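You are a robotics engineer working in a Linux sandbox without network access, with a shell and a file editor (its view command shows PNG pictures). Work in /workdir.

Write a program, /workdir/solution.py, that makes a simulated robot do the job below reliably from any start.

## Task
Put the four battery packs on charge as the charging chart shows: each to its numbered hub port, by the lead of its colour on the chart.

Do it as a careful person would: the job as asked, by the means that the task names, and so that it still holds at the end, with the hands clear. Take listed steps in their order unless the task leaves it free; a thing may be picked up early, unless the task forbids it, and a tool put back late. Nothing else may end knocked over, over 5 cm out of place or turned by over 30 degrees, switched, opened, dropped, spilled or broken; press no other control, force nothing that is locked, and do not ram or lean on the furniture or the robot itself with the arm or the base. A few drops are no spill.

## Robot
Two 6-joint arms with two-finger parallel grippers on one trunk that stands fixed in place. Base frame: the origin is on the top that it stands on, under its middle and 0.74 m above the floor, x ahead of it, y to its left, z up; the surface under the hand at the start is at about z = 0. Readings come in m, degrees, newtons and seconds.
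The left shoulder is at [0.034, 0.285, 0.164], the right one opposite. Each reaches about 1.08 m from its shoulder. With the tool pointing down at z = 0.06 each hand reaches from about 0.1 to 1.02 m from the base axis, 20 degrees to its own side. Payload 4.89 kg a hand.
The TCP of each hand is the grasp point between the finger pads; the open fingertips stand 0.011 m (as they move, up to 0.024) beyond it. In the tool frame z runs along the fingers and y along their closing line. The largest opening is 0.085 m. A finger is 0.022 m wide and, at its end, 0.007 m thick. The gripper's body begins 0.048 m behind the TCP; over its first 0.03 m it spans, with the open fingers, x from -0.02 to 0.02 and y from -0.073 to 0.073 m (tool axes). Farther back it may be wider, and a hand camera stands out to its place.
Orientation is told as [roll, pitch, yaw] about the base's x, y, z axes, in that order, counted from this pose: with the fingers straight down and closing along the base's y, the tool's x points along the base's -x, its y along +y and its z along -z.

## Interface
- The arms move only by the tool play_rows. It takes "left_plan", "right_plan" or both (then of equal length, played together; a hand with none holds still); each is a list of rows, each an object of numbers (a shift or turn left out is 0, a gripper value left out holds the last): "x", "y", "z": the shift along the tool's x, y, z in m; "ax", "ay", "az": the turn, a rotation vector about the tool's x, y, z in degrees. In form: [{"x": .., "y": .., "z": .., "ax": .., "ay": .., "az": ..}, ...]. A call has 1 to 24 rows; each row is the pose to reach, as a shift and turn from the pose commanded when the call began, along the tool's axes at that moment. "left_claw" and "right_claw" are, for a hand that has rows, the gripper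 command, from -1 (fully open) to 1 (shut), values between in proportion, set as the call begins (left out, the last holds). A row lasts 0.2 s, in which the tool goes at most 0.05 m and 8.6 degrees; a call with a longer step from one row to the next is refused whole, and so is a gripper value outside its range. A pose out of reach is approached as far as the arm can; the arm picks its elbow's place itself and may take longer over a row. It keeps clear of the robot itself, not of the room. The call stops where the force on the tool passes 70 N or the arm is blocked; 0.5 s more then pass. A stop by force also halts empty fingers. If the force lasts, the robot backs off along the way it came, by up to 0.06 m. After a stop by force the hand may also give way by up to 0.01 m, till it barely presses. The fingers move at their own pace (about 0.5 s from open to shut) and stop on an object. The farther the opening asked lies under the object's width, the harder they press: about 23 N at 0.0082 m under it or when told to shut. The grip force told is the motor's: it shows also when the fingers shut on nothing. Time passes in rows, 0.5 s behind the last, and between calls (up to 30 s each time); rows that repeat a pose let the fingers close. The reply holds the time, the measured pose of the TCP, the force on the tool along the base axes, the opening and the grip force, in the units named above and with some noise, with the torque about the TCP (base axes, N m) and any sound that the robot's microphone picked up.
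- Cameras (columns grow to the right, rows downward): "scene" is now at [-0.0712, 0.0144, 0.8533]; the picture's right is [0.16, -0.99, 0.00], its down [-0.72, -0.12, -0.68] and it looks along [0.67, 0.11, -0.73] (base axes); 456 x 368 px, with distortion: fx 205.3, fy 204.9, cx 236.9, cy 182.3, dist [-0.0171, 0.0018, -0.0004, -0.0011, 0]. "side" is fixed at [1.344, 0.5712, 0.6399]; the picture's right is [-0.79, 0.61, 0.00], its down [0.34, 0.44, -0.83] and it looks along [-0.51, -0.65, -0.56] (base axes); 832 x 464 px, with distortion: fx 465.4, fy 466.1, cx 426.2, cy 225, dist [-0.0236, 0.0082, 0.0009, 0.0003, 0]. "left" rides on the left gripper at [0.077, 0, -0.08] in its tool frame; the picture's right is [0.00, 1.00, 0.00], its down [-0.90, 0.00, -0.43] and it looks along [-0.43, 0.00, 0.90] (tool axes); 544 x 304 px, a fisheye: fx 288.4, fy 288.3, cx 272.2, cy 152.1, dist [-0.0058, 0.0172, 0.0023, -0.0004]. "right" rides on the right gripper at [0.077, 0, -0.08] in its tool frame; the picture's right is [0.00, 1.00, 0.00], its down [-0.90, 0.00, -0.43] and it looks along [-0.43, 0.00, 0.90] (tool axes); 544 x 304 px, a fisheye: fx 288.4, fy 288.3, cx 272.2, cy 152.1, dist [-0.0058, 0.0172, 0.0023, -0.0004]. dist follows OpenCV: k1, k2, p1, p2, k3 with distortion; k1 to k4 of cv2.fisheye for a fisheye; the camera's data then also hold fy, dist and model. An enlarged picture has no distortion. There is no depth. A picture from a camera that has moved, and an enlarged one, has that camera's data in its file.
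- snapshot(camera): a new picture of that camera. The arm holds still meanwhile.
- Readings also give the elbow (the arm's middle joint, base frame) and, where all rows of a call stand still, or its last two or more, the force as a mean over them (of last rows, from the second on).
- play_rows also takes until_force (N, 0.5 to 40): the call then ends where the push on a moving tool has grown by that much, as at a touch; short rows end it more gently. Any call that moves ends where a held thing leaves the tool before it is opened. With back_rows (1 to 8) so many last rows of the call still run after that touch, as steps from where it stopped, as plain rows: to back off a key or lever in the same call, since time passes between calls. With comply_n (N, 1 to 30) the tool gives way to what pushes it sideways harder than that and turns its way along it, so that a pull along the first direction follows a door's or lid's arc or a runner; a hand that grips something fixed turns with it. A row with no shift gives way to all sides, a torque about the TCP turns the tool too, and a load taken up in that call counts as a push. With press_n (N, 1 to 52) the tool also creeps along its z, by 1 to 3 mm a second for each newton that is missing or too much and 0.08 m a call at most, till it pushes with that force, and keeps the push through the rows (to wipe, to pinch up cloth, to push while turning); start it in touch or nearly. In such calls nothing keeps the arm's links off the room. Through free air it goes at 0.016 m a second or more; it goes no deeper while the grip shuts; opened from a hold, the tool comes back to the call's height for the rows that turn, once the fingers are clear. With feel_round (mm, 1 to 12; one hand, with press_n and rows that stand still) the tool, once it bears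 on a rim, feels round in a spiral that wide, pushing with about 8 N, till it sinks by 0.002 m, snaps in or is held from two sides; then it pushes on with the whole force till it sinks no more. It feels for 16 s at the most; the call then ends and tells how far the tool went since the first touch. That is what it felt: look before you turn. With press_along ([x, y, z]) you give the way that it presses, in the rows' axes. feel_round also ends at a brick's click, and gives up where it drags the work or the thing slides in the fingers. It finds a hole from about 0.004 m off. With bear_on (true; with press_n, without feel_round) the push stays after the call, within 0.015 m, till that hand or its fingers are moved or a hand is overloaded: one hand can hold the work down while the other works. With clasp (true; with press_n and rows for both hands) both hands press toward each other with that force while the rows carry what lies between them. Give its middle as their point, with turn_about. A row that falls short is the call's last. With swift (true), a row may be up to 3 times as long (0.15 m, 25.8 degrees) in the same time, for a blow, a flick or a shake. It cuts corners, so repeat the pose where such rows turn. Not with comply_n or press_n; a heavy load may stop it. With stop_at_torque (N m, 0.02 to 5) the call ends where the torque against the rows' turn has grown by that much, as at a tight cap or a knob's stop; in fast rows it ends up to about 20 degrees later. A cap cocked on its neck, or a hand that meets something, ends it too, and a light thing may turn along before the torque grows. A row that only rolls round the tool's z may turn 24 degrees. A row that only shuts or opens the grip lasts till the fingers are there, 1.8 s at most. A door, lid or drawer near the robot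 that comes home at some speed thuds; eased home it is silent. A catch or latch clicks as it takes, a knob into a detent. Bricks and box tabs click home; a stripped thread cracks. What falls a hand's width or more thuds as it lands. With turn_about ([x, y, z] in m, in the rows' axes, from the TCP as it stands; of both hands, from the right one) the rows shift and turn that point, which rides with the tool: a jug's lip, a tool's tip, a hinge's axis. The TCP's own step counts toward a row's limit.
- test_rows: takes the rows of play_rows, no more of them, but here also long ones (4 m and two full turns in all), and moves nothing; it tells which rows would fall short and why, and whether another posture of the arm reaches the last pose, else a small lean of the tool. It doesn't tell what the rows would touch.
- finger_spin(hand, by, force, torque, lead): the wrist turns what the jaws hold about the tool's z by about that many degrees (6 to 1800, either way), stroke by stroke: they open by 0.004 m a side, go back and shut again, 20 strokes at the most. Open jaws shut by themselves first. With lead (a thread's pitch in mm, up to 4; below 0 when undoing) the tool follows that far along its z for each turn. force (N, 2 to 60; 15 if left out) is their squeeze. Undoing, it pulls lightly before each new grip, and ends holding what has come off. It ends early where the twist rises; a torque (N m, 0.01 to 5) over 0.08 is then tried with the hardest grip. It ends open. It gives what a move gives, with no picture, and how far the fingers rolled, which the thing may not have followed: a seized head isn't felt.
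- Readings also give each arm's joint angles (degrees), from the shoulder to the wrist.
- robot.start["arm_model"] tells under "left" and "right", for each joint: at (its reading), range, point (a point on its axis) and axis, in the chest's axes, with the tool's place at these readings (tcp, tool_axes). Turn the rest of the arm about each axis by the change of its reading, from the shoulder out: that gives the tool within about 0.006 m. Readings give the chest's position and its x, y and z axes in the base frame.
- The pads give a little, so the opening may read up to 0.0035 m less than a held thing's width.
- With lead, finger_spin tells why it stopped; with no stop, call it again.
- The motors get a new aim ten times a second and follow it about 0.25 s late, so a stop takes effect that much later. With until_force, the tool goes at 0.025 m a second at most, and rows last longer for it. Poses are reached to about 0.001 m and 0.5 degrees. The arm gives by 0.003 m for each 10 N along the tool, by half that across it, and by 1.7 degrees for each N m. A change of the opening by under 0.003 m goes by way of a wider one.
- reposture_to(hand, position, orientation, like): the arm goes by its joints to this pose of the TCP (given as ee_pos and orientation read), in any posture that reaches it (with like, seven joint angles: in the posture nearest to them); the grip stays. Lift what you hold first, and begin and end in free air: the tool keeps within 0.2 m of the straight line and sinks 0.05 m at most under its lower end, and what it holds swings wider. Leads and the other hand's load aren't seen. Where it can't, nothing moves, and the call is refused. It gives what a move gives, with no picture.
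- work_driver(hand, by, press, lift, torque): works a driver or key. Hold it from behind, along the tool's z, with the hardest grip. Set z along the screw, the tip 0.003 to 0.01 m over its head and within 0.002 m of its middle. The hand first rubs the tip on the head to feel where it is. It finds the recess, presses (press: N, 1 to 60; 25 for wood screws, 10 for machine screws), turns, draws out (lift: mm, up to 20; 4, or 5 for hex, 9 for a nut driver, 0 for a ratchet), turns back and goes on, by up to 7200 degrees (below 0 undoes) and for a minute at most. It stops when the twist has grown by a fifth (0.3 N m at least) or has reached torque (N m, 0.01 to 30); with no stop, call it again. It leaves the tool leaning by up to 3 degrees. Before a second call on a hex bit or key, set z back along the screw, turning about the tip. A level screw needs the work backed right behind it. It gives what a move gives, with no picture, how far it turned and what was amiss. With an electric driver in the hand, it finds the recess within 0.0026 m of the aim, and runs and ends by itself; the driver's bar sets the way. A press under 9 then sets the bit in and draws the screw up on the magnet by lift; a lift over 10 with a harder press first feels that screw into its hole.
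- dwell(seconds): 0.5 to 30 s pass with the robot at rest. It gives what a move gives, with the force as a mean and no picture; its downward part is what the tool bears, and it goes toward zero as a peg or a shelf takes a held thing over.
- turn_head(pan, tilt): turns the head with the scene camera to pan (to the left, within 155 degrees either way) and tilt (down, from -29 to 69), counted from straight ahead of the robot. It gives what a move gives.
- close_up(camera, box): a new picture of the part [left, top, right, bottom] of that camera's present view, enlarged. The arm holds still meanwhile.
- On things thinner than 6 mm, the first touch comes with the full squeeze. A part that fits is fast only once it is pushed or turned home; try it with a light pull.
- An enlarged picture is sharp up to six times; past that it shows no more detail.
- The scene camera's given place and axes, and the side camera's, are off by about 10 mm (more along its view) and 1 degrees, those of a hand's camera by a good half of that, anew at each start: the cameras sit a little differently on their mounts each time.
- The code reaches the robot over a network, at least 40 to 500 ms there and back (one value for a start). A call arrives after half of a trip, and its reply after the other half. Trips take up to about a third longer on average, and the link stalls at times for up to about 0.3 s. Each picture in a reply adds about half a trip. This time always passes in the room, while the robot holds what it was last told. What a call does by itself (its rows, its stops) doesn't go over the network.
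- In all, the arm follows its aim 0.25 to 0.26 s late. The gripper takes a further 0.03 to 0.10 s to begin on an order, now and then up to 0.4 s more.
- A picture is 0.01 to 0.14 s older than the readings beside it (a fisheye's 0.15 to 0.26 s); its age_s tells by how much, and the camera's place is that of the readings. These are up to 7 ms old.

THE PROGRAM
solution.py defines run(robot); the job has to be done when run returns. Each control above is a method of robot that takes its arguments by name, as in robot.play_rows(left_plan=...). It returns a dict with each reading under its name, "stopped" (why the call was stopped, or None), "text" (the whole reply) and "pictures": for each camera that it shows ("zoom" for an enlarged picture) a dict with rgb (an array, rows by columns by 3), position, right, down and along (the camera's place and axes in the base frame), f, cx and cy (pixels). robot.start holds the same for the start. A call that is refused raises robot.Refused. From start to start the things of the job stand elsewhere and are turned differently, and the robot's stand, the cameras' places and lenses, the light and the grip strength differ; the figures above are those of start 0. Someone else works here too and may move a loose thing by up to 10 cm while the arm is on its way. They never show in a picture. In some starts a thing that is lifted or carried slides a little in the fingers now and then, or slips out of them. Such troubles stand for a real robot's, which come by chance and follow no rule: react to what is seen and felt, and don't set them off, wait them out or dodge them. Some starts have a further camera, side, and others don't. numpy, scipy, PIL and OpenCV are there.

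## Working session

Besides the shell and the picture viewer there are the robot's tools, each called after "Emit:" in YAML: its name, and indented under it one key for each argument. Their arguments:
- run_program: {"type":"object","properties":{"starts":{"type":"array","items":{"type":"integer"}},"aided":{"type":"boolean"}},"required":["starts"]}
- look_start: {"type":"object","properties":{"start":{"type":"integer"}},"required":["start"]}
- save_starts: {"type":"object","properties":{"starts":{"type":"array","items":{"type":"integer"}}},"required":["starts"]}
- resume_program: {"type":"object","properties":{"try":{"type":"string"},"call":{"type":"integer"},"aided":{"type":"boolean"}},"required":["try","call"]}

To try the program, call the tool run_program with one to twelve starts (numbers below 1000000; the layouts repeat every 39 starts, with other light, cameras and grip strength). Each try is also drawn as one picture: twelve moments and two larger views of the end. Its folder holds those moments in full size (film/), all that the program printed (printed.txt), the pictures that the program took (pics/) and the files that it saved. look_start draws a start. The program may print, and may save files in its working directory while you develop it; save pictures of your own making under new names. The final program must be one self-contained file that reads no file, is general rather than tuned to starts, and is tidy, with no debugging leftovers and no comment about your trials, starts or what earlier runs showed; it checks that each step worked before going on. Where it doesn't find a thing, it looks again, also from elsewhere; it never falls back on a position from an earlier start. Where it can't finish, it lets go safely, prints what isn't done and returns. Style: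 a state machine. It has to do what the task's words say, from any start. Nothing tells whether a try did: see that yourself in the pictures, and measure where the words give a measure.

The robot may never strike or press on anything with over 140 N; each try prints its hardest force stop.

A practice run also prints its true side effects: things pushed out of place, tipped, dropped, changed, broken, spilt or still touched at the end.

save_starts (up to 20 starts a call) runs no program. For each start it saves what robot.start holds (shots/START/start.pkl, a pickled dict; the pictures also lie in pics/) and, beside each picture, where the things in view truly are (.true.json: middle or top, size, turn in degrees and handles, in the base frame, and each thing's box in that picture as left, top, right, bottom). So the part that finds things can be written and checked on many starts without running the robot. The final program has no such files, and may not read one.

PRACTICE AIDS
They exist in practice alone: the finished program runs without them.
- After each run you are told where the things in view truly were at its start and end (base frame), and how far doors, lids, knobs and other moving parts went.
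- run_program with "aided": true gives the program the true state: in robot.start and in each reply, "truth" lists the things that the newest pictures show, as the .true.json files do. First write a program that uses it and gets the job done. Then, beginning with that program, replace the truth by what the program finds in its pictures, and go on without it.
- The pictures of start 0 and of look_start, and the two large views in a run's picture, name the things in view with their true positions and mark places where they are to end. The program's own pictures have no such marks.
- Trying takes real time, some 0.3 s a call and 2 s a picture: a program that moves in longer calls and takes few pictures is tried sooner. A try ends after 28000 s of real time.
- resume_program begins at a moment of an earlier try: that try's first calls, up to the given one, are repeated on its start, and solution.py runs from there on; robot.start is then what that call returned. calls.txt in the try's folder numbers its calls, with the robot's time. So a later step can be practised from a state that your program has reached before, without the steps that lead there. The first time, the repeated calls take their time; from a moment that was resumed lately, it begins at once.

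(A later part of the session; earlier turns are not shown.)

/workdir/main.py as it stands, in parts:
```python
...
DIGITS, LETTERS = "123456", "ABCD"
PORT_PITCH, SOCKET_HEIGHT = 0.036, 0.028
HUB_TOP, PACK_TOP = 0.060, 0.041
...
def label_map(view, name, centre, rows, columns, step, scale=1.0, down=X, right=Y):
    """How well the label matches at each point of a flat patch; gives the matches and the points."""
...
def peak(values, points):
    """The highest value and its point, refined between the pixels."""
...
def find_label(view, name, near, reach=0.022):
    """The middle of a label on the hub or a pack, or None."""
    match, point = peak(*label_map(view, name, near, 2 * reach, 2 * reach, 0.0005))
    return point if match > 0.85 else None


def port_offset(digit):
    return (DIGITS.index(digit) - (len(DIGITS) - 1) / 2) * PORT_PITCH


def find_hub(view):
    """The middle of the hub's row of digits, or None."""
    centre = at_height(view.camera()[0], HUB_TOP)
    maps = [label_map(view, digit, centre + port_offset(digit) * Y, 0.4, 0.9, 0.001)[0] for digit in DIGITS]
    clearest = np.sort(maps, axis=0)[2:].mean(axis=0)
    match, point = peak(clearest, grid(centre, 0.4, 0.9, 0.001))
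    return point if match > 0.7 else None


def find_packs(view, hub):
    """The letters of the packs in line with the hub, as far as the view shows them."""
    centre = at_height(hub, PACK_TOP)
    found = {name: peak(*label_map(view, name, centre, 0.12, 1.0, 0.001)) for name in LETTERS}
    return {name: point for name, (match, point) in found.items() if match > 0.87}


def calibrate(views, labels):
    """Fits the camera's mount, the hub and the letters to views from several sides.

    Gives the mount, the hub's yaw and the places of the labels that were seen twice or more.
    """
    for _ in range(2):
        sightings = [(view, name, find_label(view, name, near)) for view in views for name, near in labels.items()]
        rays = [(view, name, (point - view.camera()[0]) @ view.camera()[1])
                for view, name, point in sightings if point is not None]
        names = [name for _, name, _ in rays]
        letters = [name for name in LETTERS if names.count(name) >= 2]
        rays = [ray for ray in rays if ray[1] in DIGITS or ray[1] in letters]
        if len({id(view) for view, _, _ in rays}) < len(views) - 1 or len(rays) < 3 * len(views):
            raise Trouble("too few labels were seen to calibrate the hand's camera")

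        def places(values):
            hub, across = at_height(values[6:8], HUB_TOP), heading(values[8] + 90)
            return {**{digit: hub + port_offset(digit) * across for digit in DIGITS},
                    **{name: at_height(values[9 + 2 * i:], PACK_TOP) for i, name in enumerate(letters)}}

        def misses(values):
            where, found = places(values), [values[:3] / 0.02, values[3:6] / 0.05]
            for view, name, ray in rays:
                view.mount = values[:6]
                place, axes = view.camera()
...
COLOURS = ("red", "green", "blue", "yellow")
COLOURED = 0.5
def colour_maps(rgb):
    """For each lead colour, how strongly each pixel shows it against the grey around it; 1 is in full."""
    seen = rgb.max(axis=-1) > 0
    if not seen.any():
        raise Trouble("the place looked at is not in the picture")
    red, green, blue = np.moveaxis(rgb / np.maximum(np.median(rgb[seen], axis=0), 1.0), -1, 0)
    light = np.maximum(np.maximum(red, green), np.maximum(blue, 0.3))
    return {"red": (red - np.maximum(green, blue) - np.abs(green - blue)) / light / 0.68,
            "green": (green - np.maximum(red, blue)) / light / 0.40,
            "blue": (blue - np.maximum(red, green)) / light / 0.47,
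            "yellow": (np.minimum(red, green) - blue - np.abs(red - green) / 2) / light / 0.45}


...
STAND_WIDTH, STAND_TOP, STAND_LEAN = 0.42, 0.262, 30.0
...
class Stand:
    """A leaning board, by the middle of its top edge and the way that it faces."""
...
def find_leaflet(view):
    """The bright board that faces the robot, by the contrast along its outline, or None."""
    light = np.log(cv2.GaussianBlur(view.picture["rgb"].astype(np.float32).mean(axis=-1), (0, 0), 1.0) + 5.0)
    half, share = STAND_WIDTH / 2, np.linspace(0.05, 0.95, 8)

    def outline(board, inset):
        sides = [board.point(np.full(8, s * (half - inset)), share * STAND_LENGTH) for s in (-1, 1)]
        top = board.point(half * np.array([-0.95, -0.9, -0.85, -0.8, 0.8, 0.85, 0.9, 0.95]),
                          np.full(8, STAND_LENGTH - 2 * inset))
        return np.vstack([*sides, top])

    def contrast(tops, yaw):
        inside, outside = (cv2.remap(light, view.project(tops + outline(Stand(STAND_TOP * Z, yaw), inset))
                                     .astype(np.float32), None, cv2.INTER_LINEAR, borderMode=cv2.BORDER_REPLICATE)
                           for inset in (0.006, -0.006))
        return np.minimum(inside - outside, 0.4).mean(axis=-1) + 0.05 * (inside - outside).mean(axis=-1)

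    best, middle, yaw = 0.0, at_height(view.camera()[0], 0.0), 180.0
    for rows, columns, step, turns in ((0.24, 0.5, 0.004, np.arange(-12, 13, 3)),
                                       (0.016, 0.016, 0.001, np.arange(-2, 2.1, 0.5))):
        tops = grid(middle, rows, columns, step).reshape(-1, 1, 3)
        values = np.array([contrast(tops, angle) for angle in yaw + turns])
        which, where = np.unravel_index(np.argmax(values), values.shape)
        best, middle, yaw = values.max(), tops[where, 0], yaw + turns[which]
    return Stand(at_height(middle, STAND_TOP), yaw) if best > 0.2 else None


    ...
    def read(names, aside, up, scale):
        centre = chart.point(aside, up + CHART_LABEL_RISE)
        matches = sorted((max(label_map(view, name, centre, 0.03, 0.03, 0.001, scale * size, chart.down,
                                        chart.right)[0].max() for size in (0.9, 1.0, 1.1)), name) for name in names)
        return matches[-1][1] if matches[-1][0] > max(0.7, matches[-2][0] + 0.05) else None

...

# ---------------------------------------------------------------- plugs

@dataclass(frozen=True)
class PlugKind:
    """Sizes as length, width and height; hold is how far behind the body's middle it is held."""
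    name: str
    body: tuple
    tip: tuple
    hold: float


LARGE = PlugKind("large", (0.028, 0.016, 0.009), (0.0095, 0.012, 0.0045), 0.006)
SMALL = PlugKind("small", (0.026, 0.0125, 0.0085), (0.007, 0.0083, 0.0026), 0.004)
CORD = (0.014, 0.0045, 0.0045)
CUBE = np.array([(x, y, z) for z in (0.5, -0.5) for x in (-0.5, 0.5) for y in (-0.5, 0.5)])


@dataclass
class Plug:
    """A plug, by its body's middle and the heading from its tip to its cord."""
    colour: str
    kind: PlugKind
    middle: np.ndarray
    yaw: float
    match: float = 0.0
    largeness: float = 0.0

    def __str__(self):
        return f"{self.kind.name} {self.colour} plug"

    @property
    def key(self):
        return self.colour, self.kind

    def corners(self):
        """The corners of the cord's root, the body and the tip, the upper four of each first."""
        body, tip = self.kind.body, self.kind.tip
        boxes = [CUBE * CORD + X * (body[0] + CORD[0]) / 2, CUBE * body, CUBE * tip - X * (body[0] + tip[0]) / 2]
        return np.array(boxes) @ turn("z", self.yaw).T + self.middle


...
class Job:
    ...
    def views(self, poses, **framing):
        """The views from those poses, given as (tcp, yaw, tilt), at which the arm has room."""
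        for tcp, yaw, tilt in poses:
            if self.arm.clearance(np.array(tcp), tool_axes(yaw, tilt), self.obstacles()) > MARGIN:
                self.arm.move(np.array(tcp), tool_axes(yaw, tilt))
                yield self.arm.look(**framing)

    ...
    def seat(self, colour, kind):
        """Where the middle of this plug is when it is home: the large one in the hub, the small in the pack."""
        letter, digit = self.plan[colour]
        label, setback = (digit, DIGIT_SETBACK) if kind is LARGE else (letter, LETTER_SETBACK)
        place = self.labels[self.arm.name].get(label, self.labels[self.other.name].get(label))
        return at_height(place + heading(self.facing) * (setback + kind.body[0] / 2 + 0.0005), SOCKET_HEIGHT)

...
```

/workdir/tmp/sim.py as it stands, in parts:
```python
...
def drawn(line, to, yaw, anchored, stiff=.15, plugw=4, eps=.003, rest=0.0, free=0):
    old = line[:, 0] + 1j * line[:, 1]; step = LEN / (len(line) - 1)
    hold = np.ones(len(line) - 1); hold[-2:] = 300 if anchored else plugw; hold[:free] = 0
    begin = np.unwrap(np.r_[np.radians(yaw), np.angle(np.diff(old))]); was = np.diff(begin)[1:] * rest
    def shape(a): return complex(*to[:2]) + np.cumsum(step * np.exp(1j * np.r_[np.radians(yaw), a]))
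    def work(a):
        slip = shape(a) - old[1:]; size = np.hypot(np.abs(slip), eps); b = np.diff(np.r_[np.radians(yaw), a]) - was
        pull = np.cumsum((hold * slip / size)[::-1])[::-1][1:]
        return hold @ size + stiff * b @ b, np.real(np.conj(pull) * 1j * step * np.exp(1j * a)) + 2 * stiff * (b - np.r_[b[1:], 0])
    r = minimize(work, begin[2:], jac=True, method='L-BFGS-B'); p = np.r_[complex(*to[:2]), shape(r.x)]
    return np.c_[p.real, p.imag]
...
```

```bash
cd /workdir && mkdir -p old && cp -r src old/src_012 && cp main.py old/main_012.py
cat > src/a_base.py <<'EOF'
"""Puts the battery packs on charge as the charging chart shows.

Lengths are in metres and angles in degrees, in the robot's base frame. The table is z = 0.
"""
from collections import Counter
from dataclasses import dataclass, replace
from functools import cache
from itertools import combinations

import cv2
import numpy as np
from scipy.ndimage import uniform_filter1d
from scipy.optimize import least_squares, minimize
from scipy.sparse import coo_matrix
from scipy.sparse.csgraph import dijkstra
from scipy.spatial.transform import Rotation

X, Y, Z = np.eye(3)
FINGERS_DOWN = np.diag([-1.0, 1.0, -1.0])


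class Trouble(Exception):
    """A step did not work out."""


# ---------------------------------------------------------------- geometry

def turn(axes, angles):
    return Rotation.from_euler(axes, angles, degrees=True).as_matrix()


def turn_between(before, after):
    """The rotation vector from one set of axes to another, in the first."""
    return Rotation.from_matrix(before.T @ after).as_rotvec(degrees=True)


def heading(yaw):
    return np.array([np.cos(np.radians(yaw)), np.sin(np.radians(yaw)), 0.0])


def tool_axes(yaw=0.0, tilt=0.0):
    """Fingers down and closing across the heading, their tips leaning along it by tilt."""
    return turn("z", yaw) @ turn("y", -tilt) @ FINGERS_DOWN


def tool_yaw(axes):
    return np.degrees(np.arctan2(-axes[0, 1], axes[1, 1]))


def wrap(angle):
    return (angle + 180.0) % 360.0 - 180.0


def at_height(point, z):
    return np.array([point[0], point[1], z])


def distance(a, b):
    return np.linalg.norm(a - b, axis=-1)


def segment_distance(points, a, b):
    share = np.clip((points - a) @ (b - a) / max((b - a) @ (b - a), 1e-12), 0.0, 1.0)
    return distance(points, a + share[..., None] * (b - a))


def grid(centre, rows, columns, step, down=X, right=Y):
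    """The points of a flat patch, rows by columns in size, as the pixels of a picture."""
    a, b = ((np.arange(n) - (n - 1) / 2) * step for n in (round(rows / step), round(columns / step)))
    return centre + a[:, None, None] * down + b[None, :, None] * right


# ---------------------------------------------------------------- cameras

CAMERA_PLACE = np.array([0.077, 0.0, -0.08])
CAMERA_AXES = turn("y", -25.5) @ np.array([Y, -X, Z]).T


@dataclass
class View:
    """The pictures of a hand camera from one pose of the tool, with the correction of the camera's mount."""
    pictures: list
    tcp: np.ndarray
    axes: np.ndarray
    mount: np.ndarray

    def camera(self):
        axes = self.axes @ CAMERA_AXES
        place = self.tcp + self.axes @ CAMERA_PLACE + axes @ self.mount[:3]
        return place, axes @ Rotation.from_rotvec(self.mount[3:]).as_matrix()

    def project(self, points, lens):
        place, axes = self.camera()
        x, y, z = np.moveaxis((points - place) @ axes, -1, 0)
        if lens.get("model") == "fisheye":
            radius = np.maximum(np.hypot(x, y), 1e-9)
            angle = np.arctan2(radius, z)
            scale = angle * np.polyval([*lens["dist"][::-1], 1.0], angle ** 2) / radius
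        else:
            scale = 1.0 / np.maximum(z, 1e-3)
        return np.stack([x * scale * lens["f"] + lens["cx"],
                         y * scale * lens.get("fy", lens["f"]) + lens["cy"]], axis=-1).astype(np.float32)

    def sample(self, points):
        """The colours seen at a grid of points; black outside the pictures."""
        return np.max([cv2.remap(picture["rgb"].astype(np.float32), self.project(points, picture), None,
                                 cv2.INTER_LINEAR) for picture in self.pictures], axis=0)

    def slide_to_height(self, points, z):
        """The points at height z that lie on the same lines of sight."""
        place = self.camera()[0]
        return place + (points - place) * ((z - place[2]) / (points[..., 2] - place[2]))[..., None]


# ---------------------------------------------------------------- arms

ROW_SHIFT, ROW_TURN, MOST_ROWS = 0.04, 8.0, 20
WIDE_OPEN = 0.085
JOINTS = [0, 1, 3, 4, 5, 6]
SHOULDER_RADIUS, UPPER_ARM_RADIUS, ELBOW_RADIUS, FOREARM_RADIUS = 0.082, 0.052, 0.084, 0.042


class Link:
    """The robot, with its newest readings."""

    def __init__(self, robot):
        self.robot = robot
        self.readings = robot.start

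    def call(self, control, **arguments):
        try:
            reply = getattr(self.robot, control)(**arguments)
        except self.robot.Refused as refusal:
            raise Trouble(f"{control} was refused: {refusal}") from refusal
        if "left_ee_pos" in reply:
            self.readings = reply
        return reply


class Arm:
    def __init__(self, link, name):
        self.link, self.name = link, name
        self.side = 1 if name == "left" else -1
        self.mount = np.zeros(6)
        start = link.robot.start
        model, chest = start["arm_model"][name], np.array(start["chest position"])
        self.lens = start["pictures"][name]
        self.rest = np.radians(model["at"])[JOINTS]
        self.limits = np.radians(model["range"])[JOINTS]
        self.pivots = np.array(model["point"])[JOINTS] + chest
        self.hinges = np.array(model["axis"])[JOINTS]
        self.hinges /= np.linalg.norm(self.hinges, axis=1, keepdims=True)
        self.rest_tcp, self.rest_axes = model["tcp"] + chest, np.array(model["tool_axes"]).T

    def reading(self, what):
        return np.array(self.link.readings[f"{self.name}_{what}"])

    @property
    def tcp(self):
        return self.reading("ee_pos")

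    @property
    def axes(self):
        return turn("xyz", self.reading("orientation")) @ FINGERS_DOWN

    @property
    def gap(self):
        return float(self.reading("finger_gap"))

    def forward(self, angles):
        """The tool's place and axes, and each joint's pivot and hinge, at these joint angles."""
        rotation, shift, pivots, hinges = np.eye(3), np.zeros(3), [], []
        steps = Rotation.from_rotvec(self.hinges * (angles - self.rest)[:, None]).as_matrix()
        for pivot, hinge, step in zip(self.pivots, self.hinges, steps):
            pivots.append(rotation @ pivot + shift)
            hinges.append(rotation @ hinge)
            shift = shift + rotation @ (pivot - step @ pivot)
            rotation = rotation @ step
        return rotation @ self.rest_tcp + shift, rotation @ self.rest_axes, np.array(pivots), np.array(hinges)

    def clearance(self, tcp, axes, obstacles):
        """The room between the arm's links and the obstacle points; far below zero if out of reach."""
        angles = self.rest.copy()
        angles[-1] += self.side * np.radians(tool_yaw(axes) - tool_yaw(self.rest_axes))
        for _ in range(25):
            place, rotation, pivots, hinges = self.forward(angles)
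            error = np.r_[tcp - place, 0.3 * Rotation.from_matrix(axes @ rotation.T).as_rotvec()]
            if np.linalg.norm(error) < 3e-4:
                break
            jacobian = np.vstack([np.cross(hinges, place - pivots).T, 0.3 * hinges.T])
            step = jacobian.T @ np.linalg.solve(jacobian @ jacobian.T + 1e-4 * np.eye(6), error)
            angles = np.clip(angles + step * min(1.0, 0.3 / np.abs(step).max()), *self.limits.T)
        else:
            return -1.0
        shoulder, elbow, wrist = pivots[1:4]
        upper_end = elbow + hinges[1] * ((shoulder - elbow) @ hinges[1])
        links = [(shoulder, shoulder, SHOULDER_RADIUS), (shoulder, upper_end, UPPER_ARM_RADIUS),
                 (upper_end, elbow, ELBOW_RADIUS), (elbow, wrist, FOREARM_RADIUS)]
        return min(segment_distance(obstacles, a, b).min() - radius for a, b, radius in links)

    def play(self, rows, **options):
        plan = [dict(zip(("x", "y", "z", "ax", "ay", "az"), map(float, row))) for row in rows]
        return self.link.call("play_rows", **{f"{self.name}_plan": plan}, **options)

    def move(self, tcp, axes=None, pace=ROW_SHIFT):
        """Goes straight to a pose, by pace a row. The wrist turns by way of yaw 0, clear of its stops."""
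        axes = self.axes if axes is None else axes
        count = MOST_ROWS + 1
        while count > MOST_ROWS:
            begin, shift = self.axes, self.axes.T @ (tcp - self.tcp)
            swing = tool_yaw(axes) - tool_yaw(begin)
            lean = turn_between(turn("z", swing) @ begin, axes)
            count = int(max(np.linalg.norm(shift) / pace, (abs(swing) + np.linalg.norm(lean)) / ROW_TURN)) + 1
            rows = []
            for share in np.arange(1, min(count, MOST_ROWS) + 1) / count:
                leant = begin @ Rotation.from_rotvec(lean * share, degrees=True).as_matrix()
                rows.append(np.r_[shift * share, turn_between(begin, turn("z", swing * share) @ leant)])
            reply = self.play(rows)
            if reply["stopped"] or "leant" in reply["text"]:
                raise Trouble(reply["stopped"] or f"the {self.name} arm met something")
        if distance(self.tcp, tcp) > 0.008 or np.linalg.norm(turn_between(self.axes, axes)) > 4:
            raise Trouble(f"the {self.name} hand fell short of its aim")

    def settle(self, tcp, axes, within=0.0006):
        """Goes to a pose and corrects it while it is measurably off."""
        for _ in range(4):
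            self.move(tcp, axes, pace=0.02)
            if distance(self.tcp, tcp) < within:
                return

    def push(self, shift, force, pace=0.002):
        """Goes by shift till the push has grown by force, and stops pressing there; gives the reply."""
        goal, count = self.tcp + shift, min(int(np.linalg.norm(shift) / pace) + 1, MOST_ROWS)
        reply = self.play([self.axes.T @ shift * (i + 1) / count for i in range(count)], until_force=force)
        if not reply["stopped"] and distance(self.tcp, goal) > 0.002:
            self.play([self.axes.T @ (self.tcp - goal)])
        return reply

    def grip(self, gap):
        claw = float(np.clip(1.0 - 2.0 * gap / WIDE_OPEN, -1.0, 1.0))
        self.play([np.zeros(3)], **{f"{self.name}_claw": claw})

    def halves(self):
        """The boxes of the left and the right part of the camera's picture."""
        height, width = self.lens["rgb"].shape[:2]
        return [[0, 0, height, height], [width - height, 0, width, height]]

    def box(self, point, span):
        """The box of the camera's picture that shows span around the point."""
        view, size = View([], self.tcp, self.axes, self.mount), np.array(self.lens["rgb"].shape[1::-1])
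        side = min(round(span * self.lens["f"] / distance(point, view.camera()[0])), size.min())
        corner = np.clip(np.round(view.project(point, self.lens) - side / 2), 0, size - side)
        return [int(value) for value in (*corner, *(corner + side))]

    def look(self, *boxes):
        """The view of the hand's camera once it is at rest: whole, or enlarged in these boxes."""
        self.link.call("dwell", seconds=0.5)
        pictures = [self.link.call("close_up", camera=self.name, box=box)["pictures"]["zoom"] for box in boxes]
        pictures = pictures or [self.link.call("snapshot", camera=self.name)["pictures"][self.name]]
        return View(pictures, self.tcp, self.axes, self.mount)
EOF
python - <<'EOF'
import re
p='/workdir/src/c_labels.py'; s=open(p).read()
i=s.index('def find_hub(view):')
s=s[:i]+'''def find_hub(view):
    """The middle of the hub's row of digits, or None. Their pitch also sets the camera's depth in its mount."""
    centre, found = at_height(view.camera()[0], HUB_TOP), []
    for depth in np.linspace(-0.018, 0.018, 7):
        view.mount = np.array([0.0, 0.0, depth, 0.0, 0.0, 0.0])
        maps = [label_map(view, digit, centre + port_offset(digit) * Y, 0.4, 0.9, 0.001)[0] for digit in DIGITS]
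        found.append((*peak(np.mean(maps, axis=0), grid(centre, 0.4, 0.9, 0.001)), view.mount))
    match, point, view.mount = max(found, key=lambda entry: entry[0])
    return point if match > 0.7 else None


def find_packs(views, hub):
    """The letters of the packs in line with the hub, as far as the views show them."""
    centre = at_height(hub, PACK_TOP)
    found = {name: max((peak(*label_map(view, name, centre, 0.12, 1.0, 0.001)) for view in views),
                       key=lambda entry: entry[0]) for name in LETTERS}
    return {name: point for name, (match, point) in found.items() if match > 0.87}


def fit_labels(views, guesses):
    """Fits the camera's mount, the hub and those letters that the views show twice or more near their guesses.

    Gives the labels' places, the hub's yaw and the typical miss in mm; the views take the mount.
    """
    sightings = [(view, name, find_label(view, name, near)) for view in views for name, near in guesses.items()]
    counts = Counter(name for _, name, point in sightings if point is not None)
    letters = [name for name in LETTERS if counts[name] >= 2]
    rays = [(view, name, (point - view.camera()[0]) @ view.camera()[1])
            for view, name, point in sightings if point is not None and name in [*DIGITS, *letters]]
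    if len({id(view) for view, _, _ in rays}) < 4 or len(rays) < 16:
        raise Trouble("too few labels were seen to calibrate the hand's camera")

    def places(values):
        hub, across = at_height(values[6:8], HUB_TOP), heading(values[8] + 90)
        return {**{digit: hub + port_offset(digit) * across for digit in DIGITS},
                **{name: at_height(values[9 + 2 * i:], PACK_TOP) for i, name in enumerate(letters)}}

    def misses(values):
        where, found = places(values), [values[:3] / 0.02, values[3:6] / 0.05]
        for view, name, ray in rays:
            view.mount = values[:6]
            place, axes = view.camera()
            found.append((view.slide_to_height(place + axes @ ray, where[name][2]) - where[name])[:2] * 1000)
        return np.concatenate(found)

    begin = np.concatenate([views[0].mount, hub_middle(guesses)[:2], [0.0], *(guesses[name][:2] for name in letters)])
    fit = least_squares(misses, begin, loss="soft_l1", f_scale=0.3, x_scale="jac")
    for view in views:
        view.mount = fit.x[:6]
    return places(fit.x), fit.x[8], np.median(np.abs(fit.fun))


def calibrate(views, hub):
    """The labels' places and the hub's yaw, from the view in which the hub was found and views from other sides."""
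    labels = {digit: hub + port_offset(digit) * Y for digit in DIGITS}
    for view in views:
        view.mount = views[0].mount
    for _ in range(3):
        labels, facing, miss = fit_labels(views, {**find_packs(views, hub_middle(labels)), **labels})
    if miss > 0.6:
        raise Trouble("the views of the hub do not agree")
    return labels, facing
'''
s=s.replace('''def find_hub(view):''','''def hub_middle(labels):
    return np.mean([labels[digit] for digit in DIGITS], axis=0)


def find_hub(view):''')
open(p,'w').write(s)

p='/workdir/src/d_things.py'; s=open(p).read()
s=s.replace('''    light = np.log(cv2.GaussianBlur(view.picture["rgb"].astype(np.float32).mean(axis=-1), (0, 0), 1.0) + 5.0)
''','''    picture = view.pictures[0]
    light = np.log(cv2.GaussianBlur(picture["rgb"].astype(np.float32).mean(axis=-1), (0, 0), 1.0) + 5.0)
''')
s=s.replace('''view.project(tops + outline(Stand(STAND_TOP * Z, yaw), inset))
                                     .astype(np.float32), None, cv2.INTER_LINEAR, borderMode=cv2.BORDER_REPLICATE)''','''view.project(tops + outline(Stand(STAND_TOP * Z, yaw), inset), picture),
                                     None, cv2.INTER_LINEAR, borderMode=cv2.BORDER_REPLICATE)''')
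s=s.replace('''    seen = rgb.max(axis=-1) > 0
    if not seen.any():
        raise Trouble("the place looked at is not in the picture")
    red, green, blue = np.moveaxis(rgb / np.maximum(np.median(rgb[seen], axis=0), 1.0), -1, 0)
''','''    seen = rgb.max(axis=-1) > 0
    grey = np.median(rgb[seen], axis=0) if seen.any() else 1.0
    red, green, blue = np.moveaxis(rgb / np.maximum(grey, 1.0), -1, 0)
''')
i=s.index('# ---------------------------------------------------------------- plugs')
s=s[:i]+'''# ---------------------------------------------------------------- plugs

@dataclass(frozen=True)
class PlugKind:
    """Sizes as length, width and height; hold is how far behind the body's middle it is held."""
    name: str
    body: tuple
    tip: tuple
    hold: float


LARGE = PlugKind("large", (0.028, 0.016, 0.009), (0.0095, 0.012, 0.0045), 0.006)
SMALL = PlugKind("small", (0.026, 0.0125, 0.0085), (0.007, 0.0083, 0.0026), 0.004)
KINDS = (LARGE, SMALL)
CORD_ROOT, CORD_WIDTH, LYING_HEIGHT = (0.014, 0.0045, 0.0045), 0.004, 0.0045
CUBE = np.array([(x, y, z) for z in (0.5, -0.5) for x in (-0.5, 0.5) for y in (-0.5, 0.5)])


@dataclass(frozen=True, eq=False)
class Plug:
    """A plug, by its body's middle and the heading from its tip to its cord; home if it is latched in its socket."""
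    colour: str
    kind: PlugKind
    middle: np.ndarray
    yaw: float
    home: bool = False
    match: float = 0.0
    largeness: float = 0.0

    def __str__(self):
        return f"{self.kind.name} {self.colour} plug"

    @property
    def key(self):
        return self.colour, self.kind

    @property
    def lying(self):
        return self.middle[2] < SOCKET_HEIGHT / 2

    def behind(self, length):
        return self.middle + heading(self.yaw) * length

    def corners(self):
        """The corners of the cord's root, the body and the tip, the upper four of each first."""
        root, body, tip = CORD_ROOT, self.kind.body, self.kind.tip
        boxes = [CUBE * root + X * (body[0] + root[0]) / 2, CUBE * body, CUBE * tip - X * (body[0] + tip[0]) / 2]
        return np.array(boxes) @ turn("z", self.yaw).T + self.middle


class Patch:
    """A level patch of a view, with its colour maps."""

    def __init__(self, view, centre, rows, columns, step):
        self.view, self.step, self.height = view, step, centre[2]
        self.points = grid(centre, rows, columns, step)
        self.maps = colour_maps(view.sample(self.points))

    def outline(self, plug):
        """The pixels that the coloured parts of the plug would cover."""
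        pixels = (self.view.slide_to_height(plug.corners(), self.height) - self.points[0, 0])[..., 1::-1] / self.step
        cord, body, tip = np.int32(np.round(pixels * 16))
        mask = np.zeros(self.points.shape[:2], np.uint8)
        for corners, value in ((cord, 1), (body, 1), (tip, 0), (body[:4], 1)):
            cv2.fillConvexPoly(mask, cv2.convexHull(np.ascontiguousarray(corners)), value, shift=4)
        return mask > 0

    def shown(self, *colours):
        return np.max([self.maps[colour] for colour in colours], axis=0) > COLOURED

    def near(self, mask, reach):
        return cv2.distanceTransform(np.uint8(~mask), cv2.DIST_L2, 5) * self.step < reach

    def area(self, mask):
        """In square millimetres."""
        return mask.sum() * (1000 * self.step) ** 2

    def local(self, point, yaw):
        """How far each pixel lies from the point along the heading, and to its left."""
        return np.moveaxis(((self.points - point) @ turn("z", yaw))[..., :2], -1, 0)

    def lumps(self, colour):
        """The middles of the spots of this colour that are thicker than a cord, the biggest first."""
        count, parts = cv2.connectedComponents(np.uint8(~self.near(~self.shown(colour), 0.0045)))
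        spots = sorted((self.points[parts == i] for i in range(1, count)), key=len, reverse=True)
        return [spot.mean(axis=0) for spot in spots]

    def follow_cord(self, plug, length):
        """Points of the plug's cord with its heading there, as far as it is seen."""
        point, yaw, trail = plug.behind(0.018), plug.yaw, []
        for _ in range(round(length / 0.006)):
            along, across = self.local(point + heading(yaw) * 0.006, yaw)
            here = self.shown(plug.colour) & (np.abs(along) < 0.003) & (np.abs(across) < 0.005)
            aside = across[here].mean() if here.any() else 0.0
            point = point + heading(yaw) * 0.006 + heading(yaw + 90) * aside
            yaw += 0.6 * np.degrees(np.arctan2(aside, 0.006))
            if here.any():
                trail.append((point, yaw))
        return trail


def fit_plug(view, colour, near, step, kinds=KINDS, yaw=None):
    """The plug of this colour whose outline fits best at near, from yaw if given; match tells how well, up to 1."""
    patch = Patch(view, near, 0.08, 0.08, step)
    strength = patch.maps[colour]
    worth = np.clip(4 * strength / max(np.percentile(strength, 97), 0.7) - 1.8, -1, 1)
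    worth[patch.shown(*COLOURS) & ~patch.shown(colour)] = 0

    def placed(kind, values):
        return Plug(colour, kind, near + np.array([*values[:2], 0.0]) / 1000, wrap(values[2]))

    def loss(values, kind):
        return -worth[patch.outline(placed(kind, values))].sum()

    def best_fit(kind):
        line = min(range(0, 180, 10), key=lambda angle: loss((0, 0, angle), kind)) if yaw is None else yaw
        simplex = np.vstack([np.zeros(3), np.diag([3.0, 3.0, 8.0])])
        begins = [np.array([0.0, 0.0, line + flip]) for flip in ((0, 180) if yaw is None else (0,))]
        return min((minimize(loss, begin, (kind,), "Nelder-Mead",
                             options={"initial_simplex": begin + simplex, "xatol": 0.1, "fatol": np.inf})
                    for begin in begins), key=lambda fit: fit.fun)

    fits = {kind: best_fit(kind) for kind in kinds}
    kind = min(kinds, key=lambda kind: fits[kind].fun)
    plug = placed(kind, fits[kind].x)
    mask, shown = patch.outline(plug), worth > 0
    match = (shown & mask).sum() / max(((shown & patch.near(mask, 0.003)) | (mask & (worth < 0))).sum(), 1)
    return replace(plug, match=match, largeness=fits[kinds[0]].fun / min(fits[kinds[-1]].fun, -1.0))


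def find_in_socket(view, seat, step):
    """The plug that the view shows in the socket of this seat, home or not; else None."""
    plug = fit_plug(view, seat.colour, seat.middle, step, (seat.kind,), seat.yaw)
    out, aside, _ = (plug.middle - seat.middle) @ turn("z", seat.yaw)
    if plug.match > 0.5 and -0.005 < out < seat.kind.tip[0] - 0.001 and abs(aside) < 0.007:
        return plug if abs(wrap(plug.yaw - seat.yaw)) < 22 else None
'''
open(p,'w').write(s)
EOF
rm src/e_job.py
cat > src/e_leads.py <<'EOF'


# ---------------------------------------------------------------- leads

LEAD_LENGTH, LEAD_POINTS = 0.475, 25
STIFFNESS, SET_SHARE, PLUG_DRAG, SOCKET_DRAG, LIFTED_POINTS = 2.5, 0.7, 8.0, 300.0, 4
FORECAST_DOUBT = 0.012


def resample(line, count):
    run = np.r_[0.0, np.cumsum(distance(line[1:], line[:-1]))]
    return np.array([np.interp(np.linspace(0, run[-1], count), run, values) for values in line.T]).T


@dataclass(frozen=True, eq=False)
class Lead:
    """A lead: its large and its small plug, its line from the one to the other, and how far that may be off."""
    plugs: tuple
    line: np.ndarray
    doubt: float = 0.0

    @property
    def colour(self):
        return self.plugs[0].colour

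    def line_from(self, kind):
        return self.line if kind is LARGE else self.line[::-1]

    @cache
    def moved(self, plug):
        """How the lead would lie with this plug carried to its place: bending and dragging as little as it can."""
        old, far = self.line_from(plug.kind) @ [1, 1j, 0], self.plugs[plug.kind is LARGE]
        begin, first, step = plug.middle @ [1, 1j, 0], np.radians(plug.yaw), LEAD_LENGTH / (LEAD_POINTS - 1)
        drag = np.ones(LEAD_POINTS - 1)
        drag[:LIFTED_POINTS], drag[-2:] = 0.0, PLUG_DRAG if far.lying else SOCKET_DRAG
        before = np.unwrap(np.r_[first, np.angle(np.diff(old))])[1:]

        def shape(angles):
            return begin + np.cumsum(step * np.exp(1j * np.r_[first, angles]))

        def work(angles):
            slip = shape(angles) - old[1:]
            size, bends = np.hypot(np.abs(slip), 0.003), np.diff(np.r_[first, angles]) - SET_SHARE * np.diff(before)
            pull = np.cumsum((drag * slip / size)[::-1])[::-1][1:]
            slope = (pull.conj() * 1j * step * np.exp(1j * angles)).real - 2 * STIFFNESS * np.diff(np.r_[bends, 0.0])
            return drag @ size + STIFFNESS * bends @ bends, slope

        new = np.r_[begin, shape(minimize(work, before[1:], jac=True, method="L-BFGS-B").x)]
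        line = np.c_[new.real, new.imag, np.full(LEAD_POINTS, LYING_HEIGHT)]
        if far.lying:
            far = replace(far, middle=line[-1], yaw=np.angle(new[-2] - new[-1], deg=True))
        order = 1 if plug.kind is LARGE else -1
        return Lead((plug, far)[::order], line[::order], FORECAST_DOUBT)

    @cache
    def crowds(self, plug):
        """How much this lead is in the way of fingers that take the plug, from 0 to 1."""
        if not plug.lying:
            return 0.0
        line = self.line_from(plug.kind)[4:] if plug.colour == self.colour else self.line
        room = segment_distance(resample(line, 80), plug.behind(-0.012), plug.behind(0.010)).min()
        return float(np.clip((0.024 + self.doubt - room) / (0.008 + 1.5 * self.doubt), 0.0, 1.0))

    @cache
    def crossings(self, other):
        """The points where the other lead crosses this one, each with 1 if from its right, else -1."""
        a, b = self.line @ [1, 1j, 0], other.line @ [1, 1j, 0]
        way, other_way, apart = np.diff(a)[:, None], np.diff(b), b[:-1] - a[:-1, None]
        sine = (way.conj() * other_way).imag + 1e-15
        share, other_share = ((apart.conj() * step).imag / sine for step in (other_way, way))
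        hits = zip(*np.nonzero((np.abs(share - 0.5) < 0.5) & (np.abs(other_share - 0.5) < 0.5)))
        return [(self.line[i] + share[i, j] * (self.line[i + 1] - self.line[i]), np.sign(sine[i, j])) for i, j in hits]

    def net_crossings(self, other):
        return sum(sign for _, sign in self.crossings(other))


def trace_lead(patch, plugs):
    """The lead between a large and a small plug, by the way that keeps best to its colour."""
    strength = cv2.GaussianBlur(np.clip(patch.maps[plugs[0].colour], 0, 1).astype(np.float32), (0, 0), 1.0)
    toll = 1.0 / (0.02 + np.clip(strength - 0.2, 0, 1) + 0.1 * patch.shown(*COLOURS))[::2, ::2]
    index = np.arange(toll.size).reshape(toll.shape)
    toll, points = toll.ravel(), patch.points[::2, ::2].reshape(-1, 3)
    a = np.concatenate([index[:, 1:], index[1:], index[1:, 1:], index[1:, :-1]], axis=None)
    b = np.concatenate([index[:, :-1], index[:-1], index[:-1, :-1], index[:-1, 1:]], axis=None)
    graph = coo_matrix(((toll[a] + toll[b]) * distance(points[a], points[b]), (a, b)), (toll.size, toll.size))
    first, last = (np.argmin(distance(points, patch.view.slide_to_height(plug.behind(0.02), patch.height)))
                   for plug in plugs)
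    onward, path = dijkstra(graph, False, last, return_predecessors=True)[1], [first]
    while path[-1] != last:
        path.append(onward[path[-1]])
    cord = uniform_filter1d(points[path], 5, axis=0, mode="nearest")
    sag = np.maximum(np.arange(len(cord)) * 0.0006 - 0.004, 0.0)
    heights = np.maximum(np.maximum(plugs[0].middle[2] - sag, plugs[1].middle[2] - sag[::-1]), patch.height)
    line = resample(np.vstack([plugs[0].middle, patch.view.slide_to_height(cord, heights), plugs[1].middle]),
                    LEAD_POINTS)
    line[:, 2] = LYING_HEIGHT
    return Lead(tuple(plugs), line)


def find_lead(patch, colour, socketed):
    """The lead of this colour, given those of its plugs that are in their sockets; None if a plug is not seen."""
    kinds = [kind for kind in KINDS if kind not in [plug.kind for plug in socketed]]
    taken, fits = [patch.view.slide_to_height(plug.middle, patch.height) for plug in socketed], []
    for spot in patch.lumps(colour)[:8] if kinds else []:
        if all(distance(spot, place) > 0.016 for place in taken):
            fits.append(fit_plug(patch.view, colour, spot, 0.0005))
            taken.append(fits[-1].middle)
    fits = sorted((fit for fit in fits if fit.match > 0.55), key=lambda fit: -fit.match)[:len(kinds)]
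    if len(fits) == len(kinds):
        loose = [replace(fit, kind=kind) for fit, kind in zip(sorted(fits, key=lambda fit: -fit.largeness), kinds)]
        return trace_lead(patch, sorted(socketed + loose, key=lambda plug: KINDS.index(plug.kind)))


def uppermost(view, point, first, second):
    """1 if the cord of the first colour runs unbroken over the second's near the point, -1 if under it, else 0."""
    patch = Patch(view, point, 0.07, 0.07, 0.0004)
    meeting = patch.near(patch.shown(first), 0.002) & patch.near(patch.shown(second), 0.002)
    if not meeting.any():
        return 0
    nearest = patch.points[meeting][np.argmin(distance(patch.points[meeting], point))]
    window = patch.near(meeting & (distance(patch.points, nearest) < 0.014), 0.007)

    def wholeness(colour):
        areas = cv2.connectedComponentsWithStats(np.uint8(patch.shown(colour) & window))[2][1:, cv2.CC_STAT_AREA]
        return areas.max() / areas.sum()

    lead = wholeness(first) - wholeness(second)
    return int(np.sign(lead)) if abs(lead) > 0.1 else 0


# ---------------------------------------------------------------- the order of the moves

SWAP_COST, SHIFT_COST, CROWDING_COST, HOOK_COST, LATER = 0.6, 1.3, 3.0, 6.0, 0.97


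@dataclass(frozen=True)
class Step:
    arm: Arm
    plug: Plug
    cost: float


@dataclass(frozen=True)
class Course:
    """The steps still to come, their whole cost, and the twist that they leave."""
    cost: float
    steps: tuple
    twist: int


class Planner:
    """Orders the moves so that no plug gets buried under a cord and two rival leads don't end hooked together.

    The rivals are the two leads that a hook would pull taut. Their twist is the sum of the signs of their
    crossings, counted positive where the first is on top. A lead that is carried passes over the other.
    """

    def __init__(self, arms, seats, rivals, effort):
        self.arms, self.seats, self.rivals, self.effort = arms, seats, rivals, cache(effort)

    def after(self, leads, twist, plug):
        """The leads and the twist once this plug has been carried to its place."""
        old = next(lead for lead in leads if lead.colour == plug.colour)
        new = old.moved(plug)
        for other in leads if plug.colour in self.rivals else ():
            if other is not old and other.colour in self.rivals:
                twist += new.net_crossings(other) - old.net_crossings(other)
        return tuple(new if lead is old else lead for lead in leads), twist

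    @staticmethod
    def crowding(leads, plug):
        return CROWDING_COST * sum(lead.crowds(plug) for lead in leads)

    def courses(self, leads, twist, arm):
        """The best course for each first step."""
        for plug in (plug for lead in leads for plug in lead.plugs if not plug.home):
            after, crowding = self.after(leads, twist, self.seats[plug.key]), self.crowding(leads, plug)
            for hand, effort in self.effort(plug).items():
                rest, step = self.best(*after, hand), Step(hand, plug, effort + crowding)
                yield Course(step.cost + SWAP_COST * (hand is not arm) + LATER * rest.cost, (step, *rest.steps),
                             rest.twist)

    @cache
    def best(self, leads, twist, arm):
        return min(self.courses(leads, twist, arm), key=lambda course: course.cost,
                   default=Course(HOOK_COST * abs(twist) / 2, (), twist))

    def shift_cost(self, leads, twist, arm, plug, laid):
        """The cost of laying the plug elsewhere first, with the best course from there."""
        rest = self.best(*self.after(leads, twist, laid), arm)
        return (SHIFT_COST + 2.0 * distance(plug.middle, laid.middle) + self.crowding(leads, plug)
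                + LATER * rest.cost)
EOF
```

```text
(no output)
```

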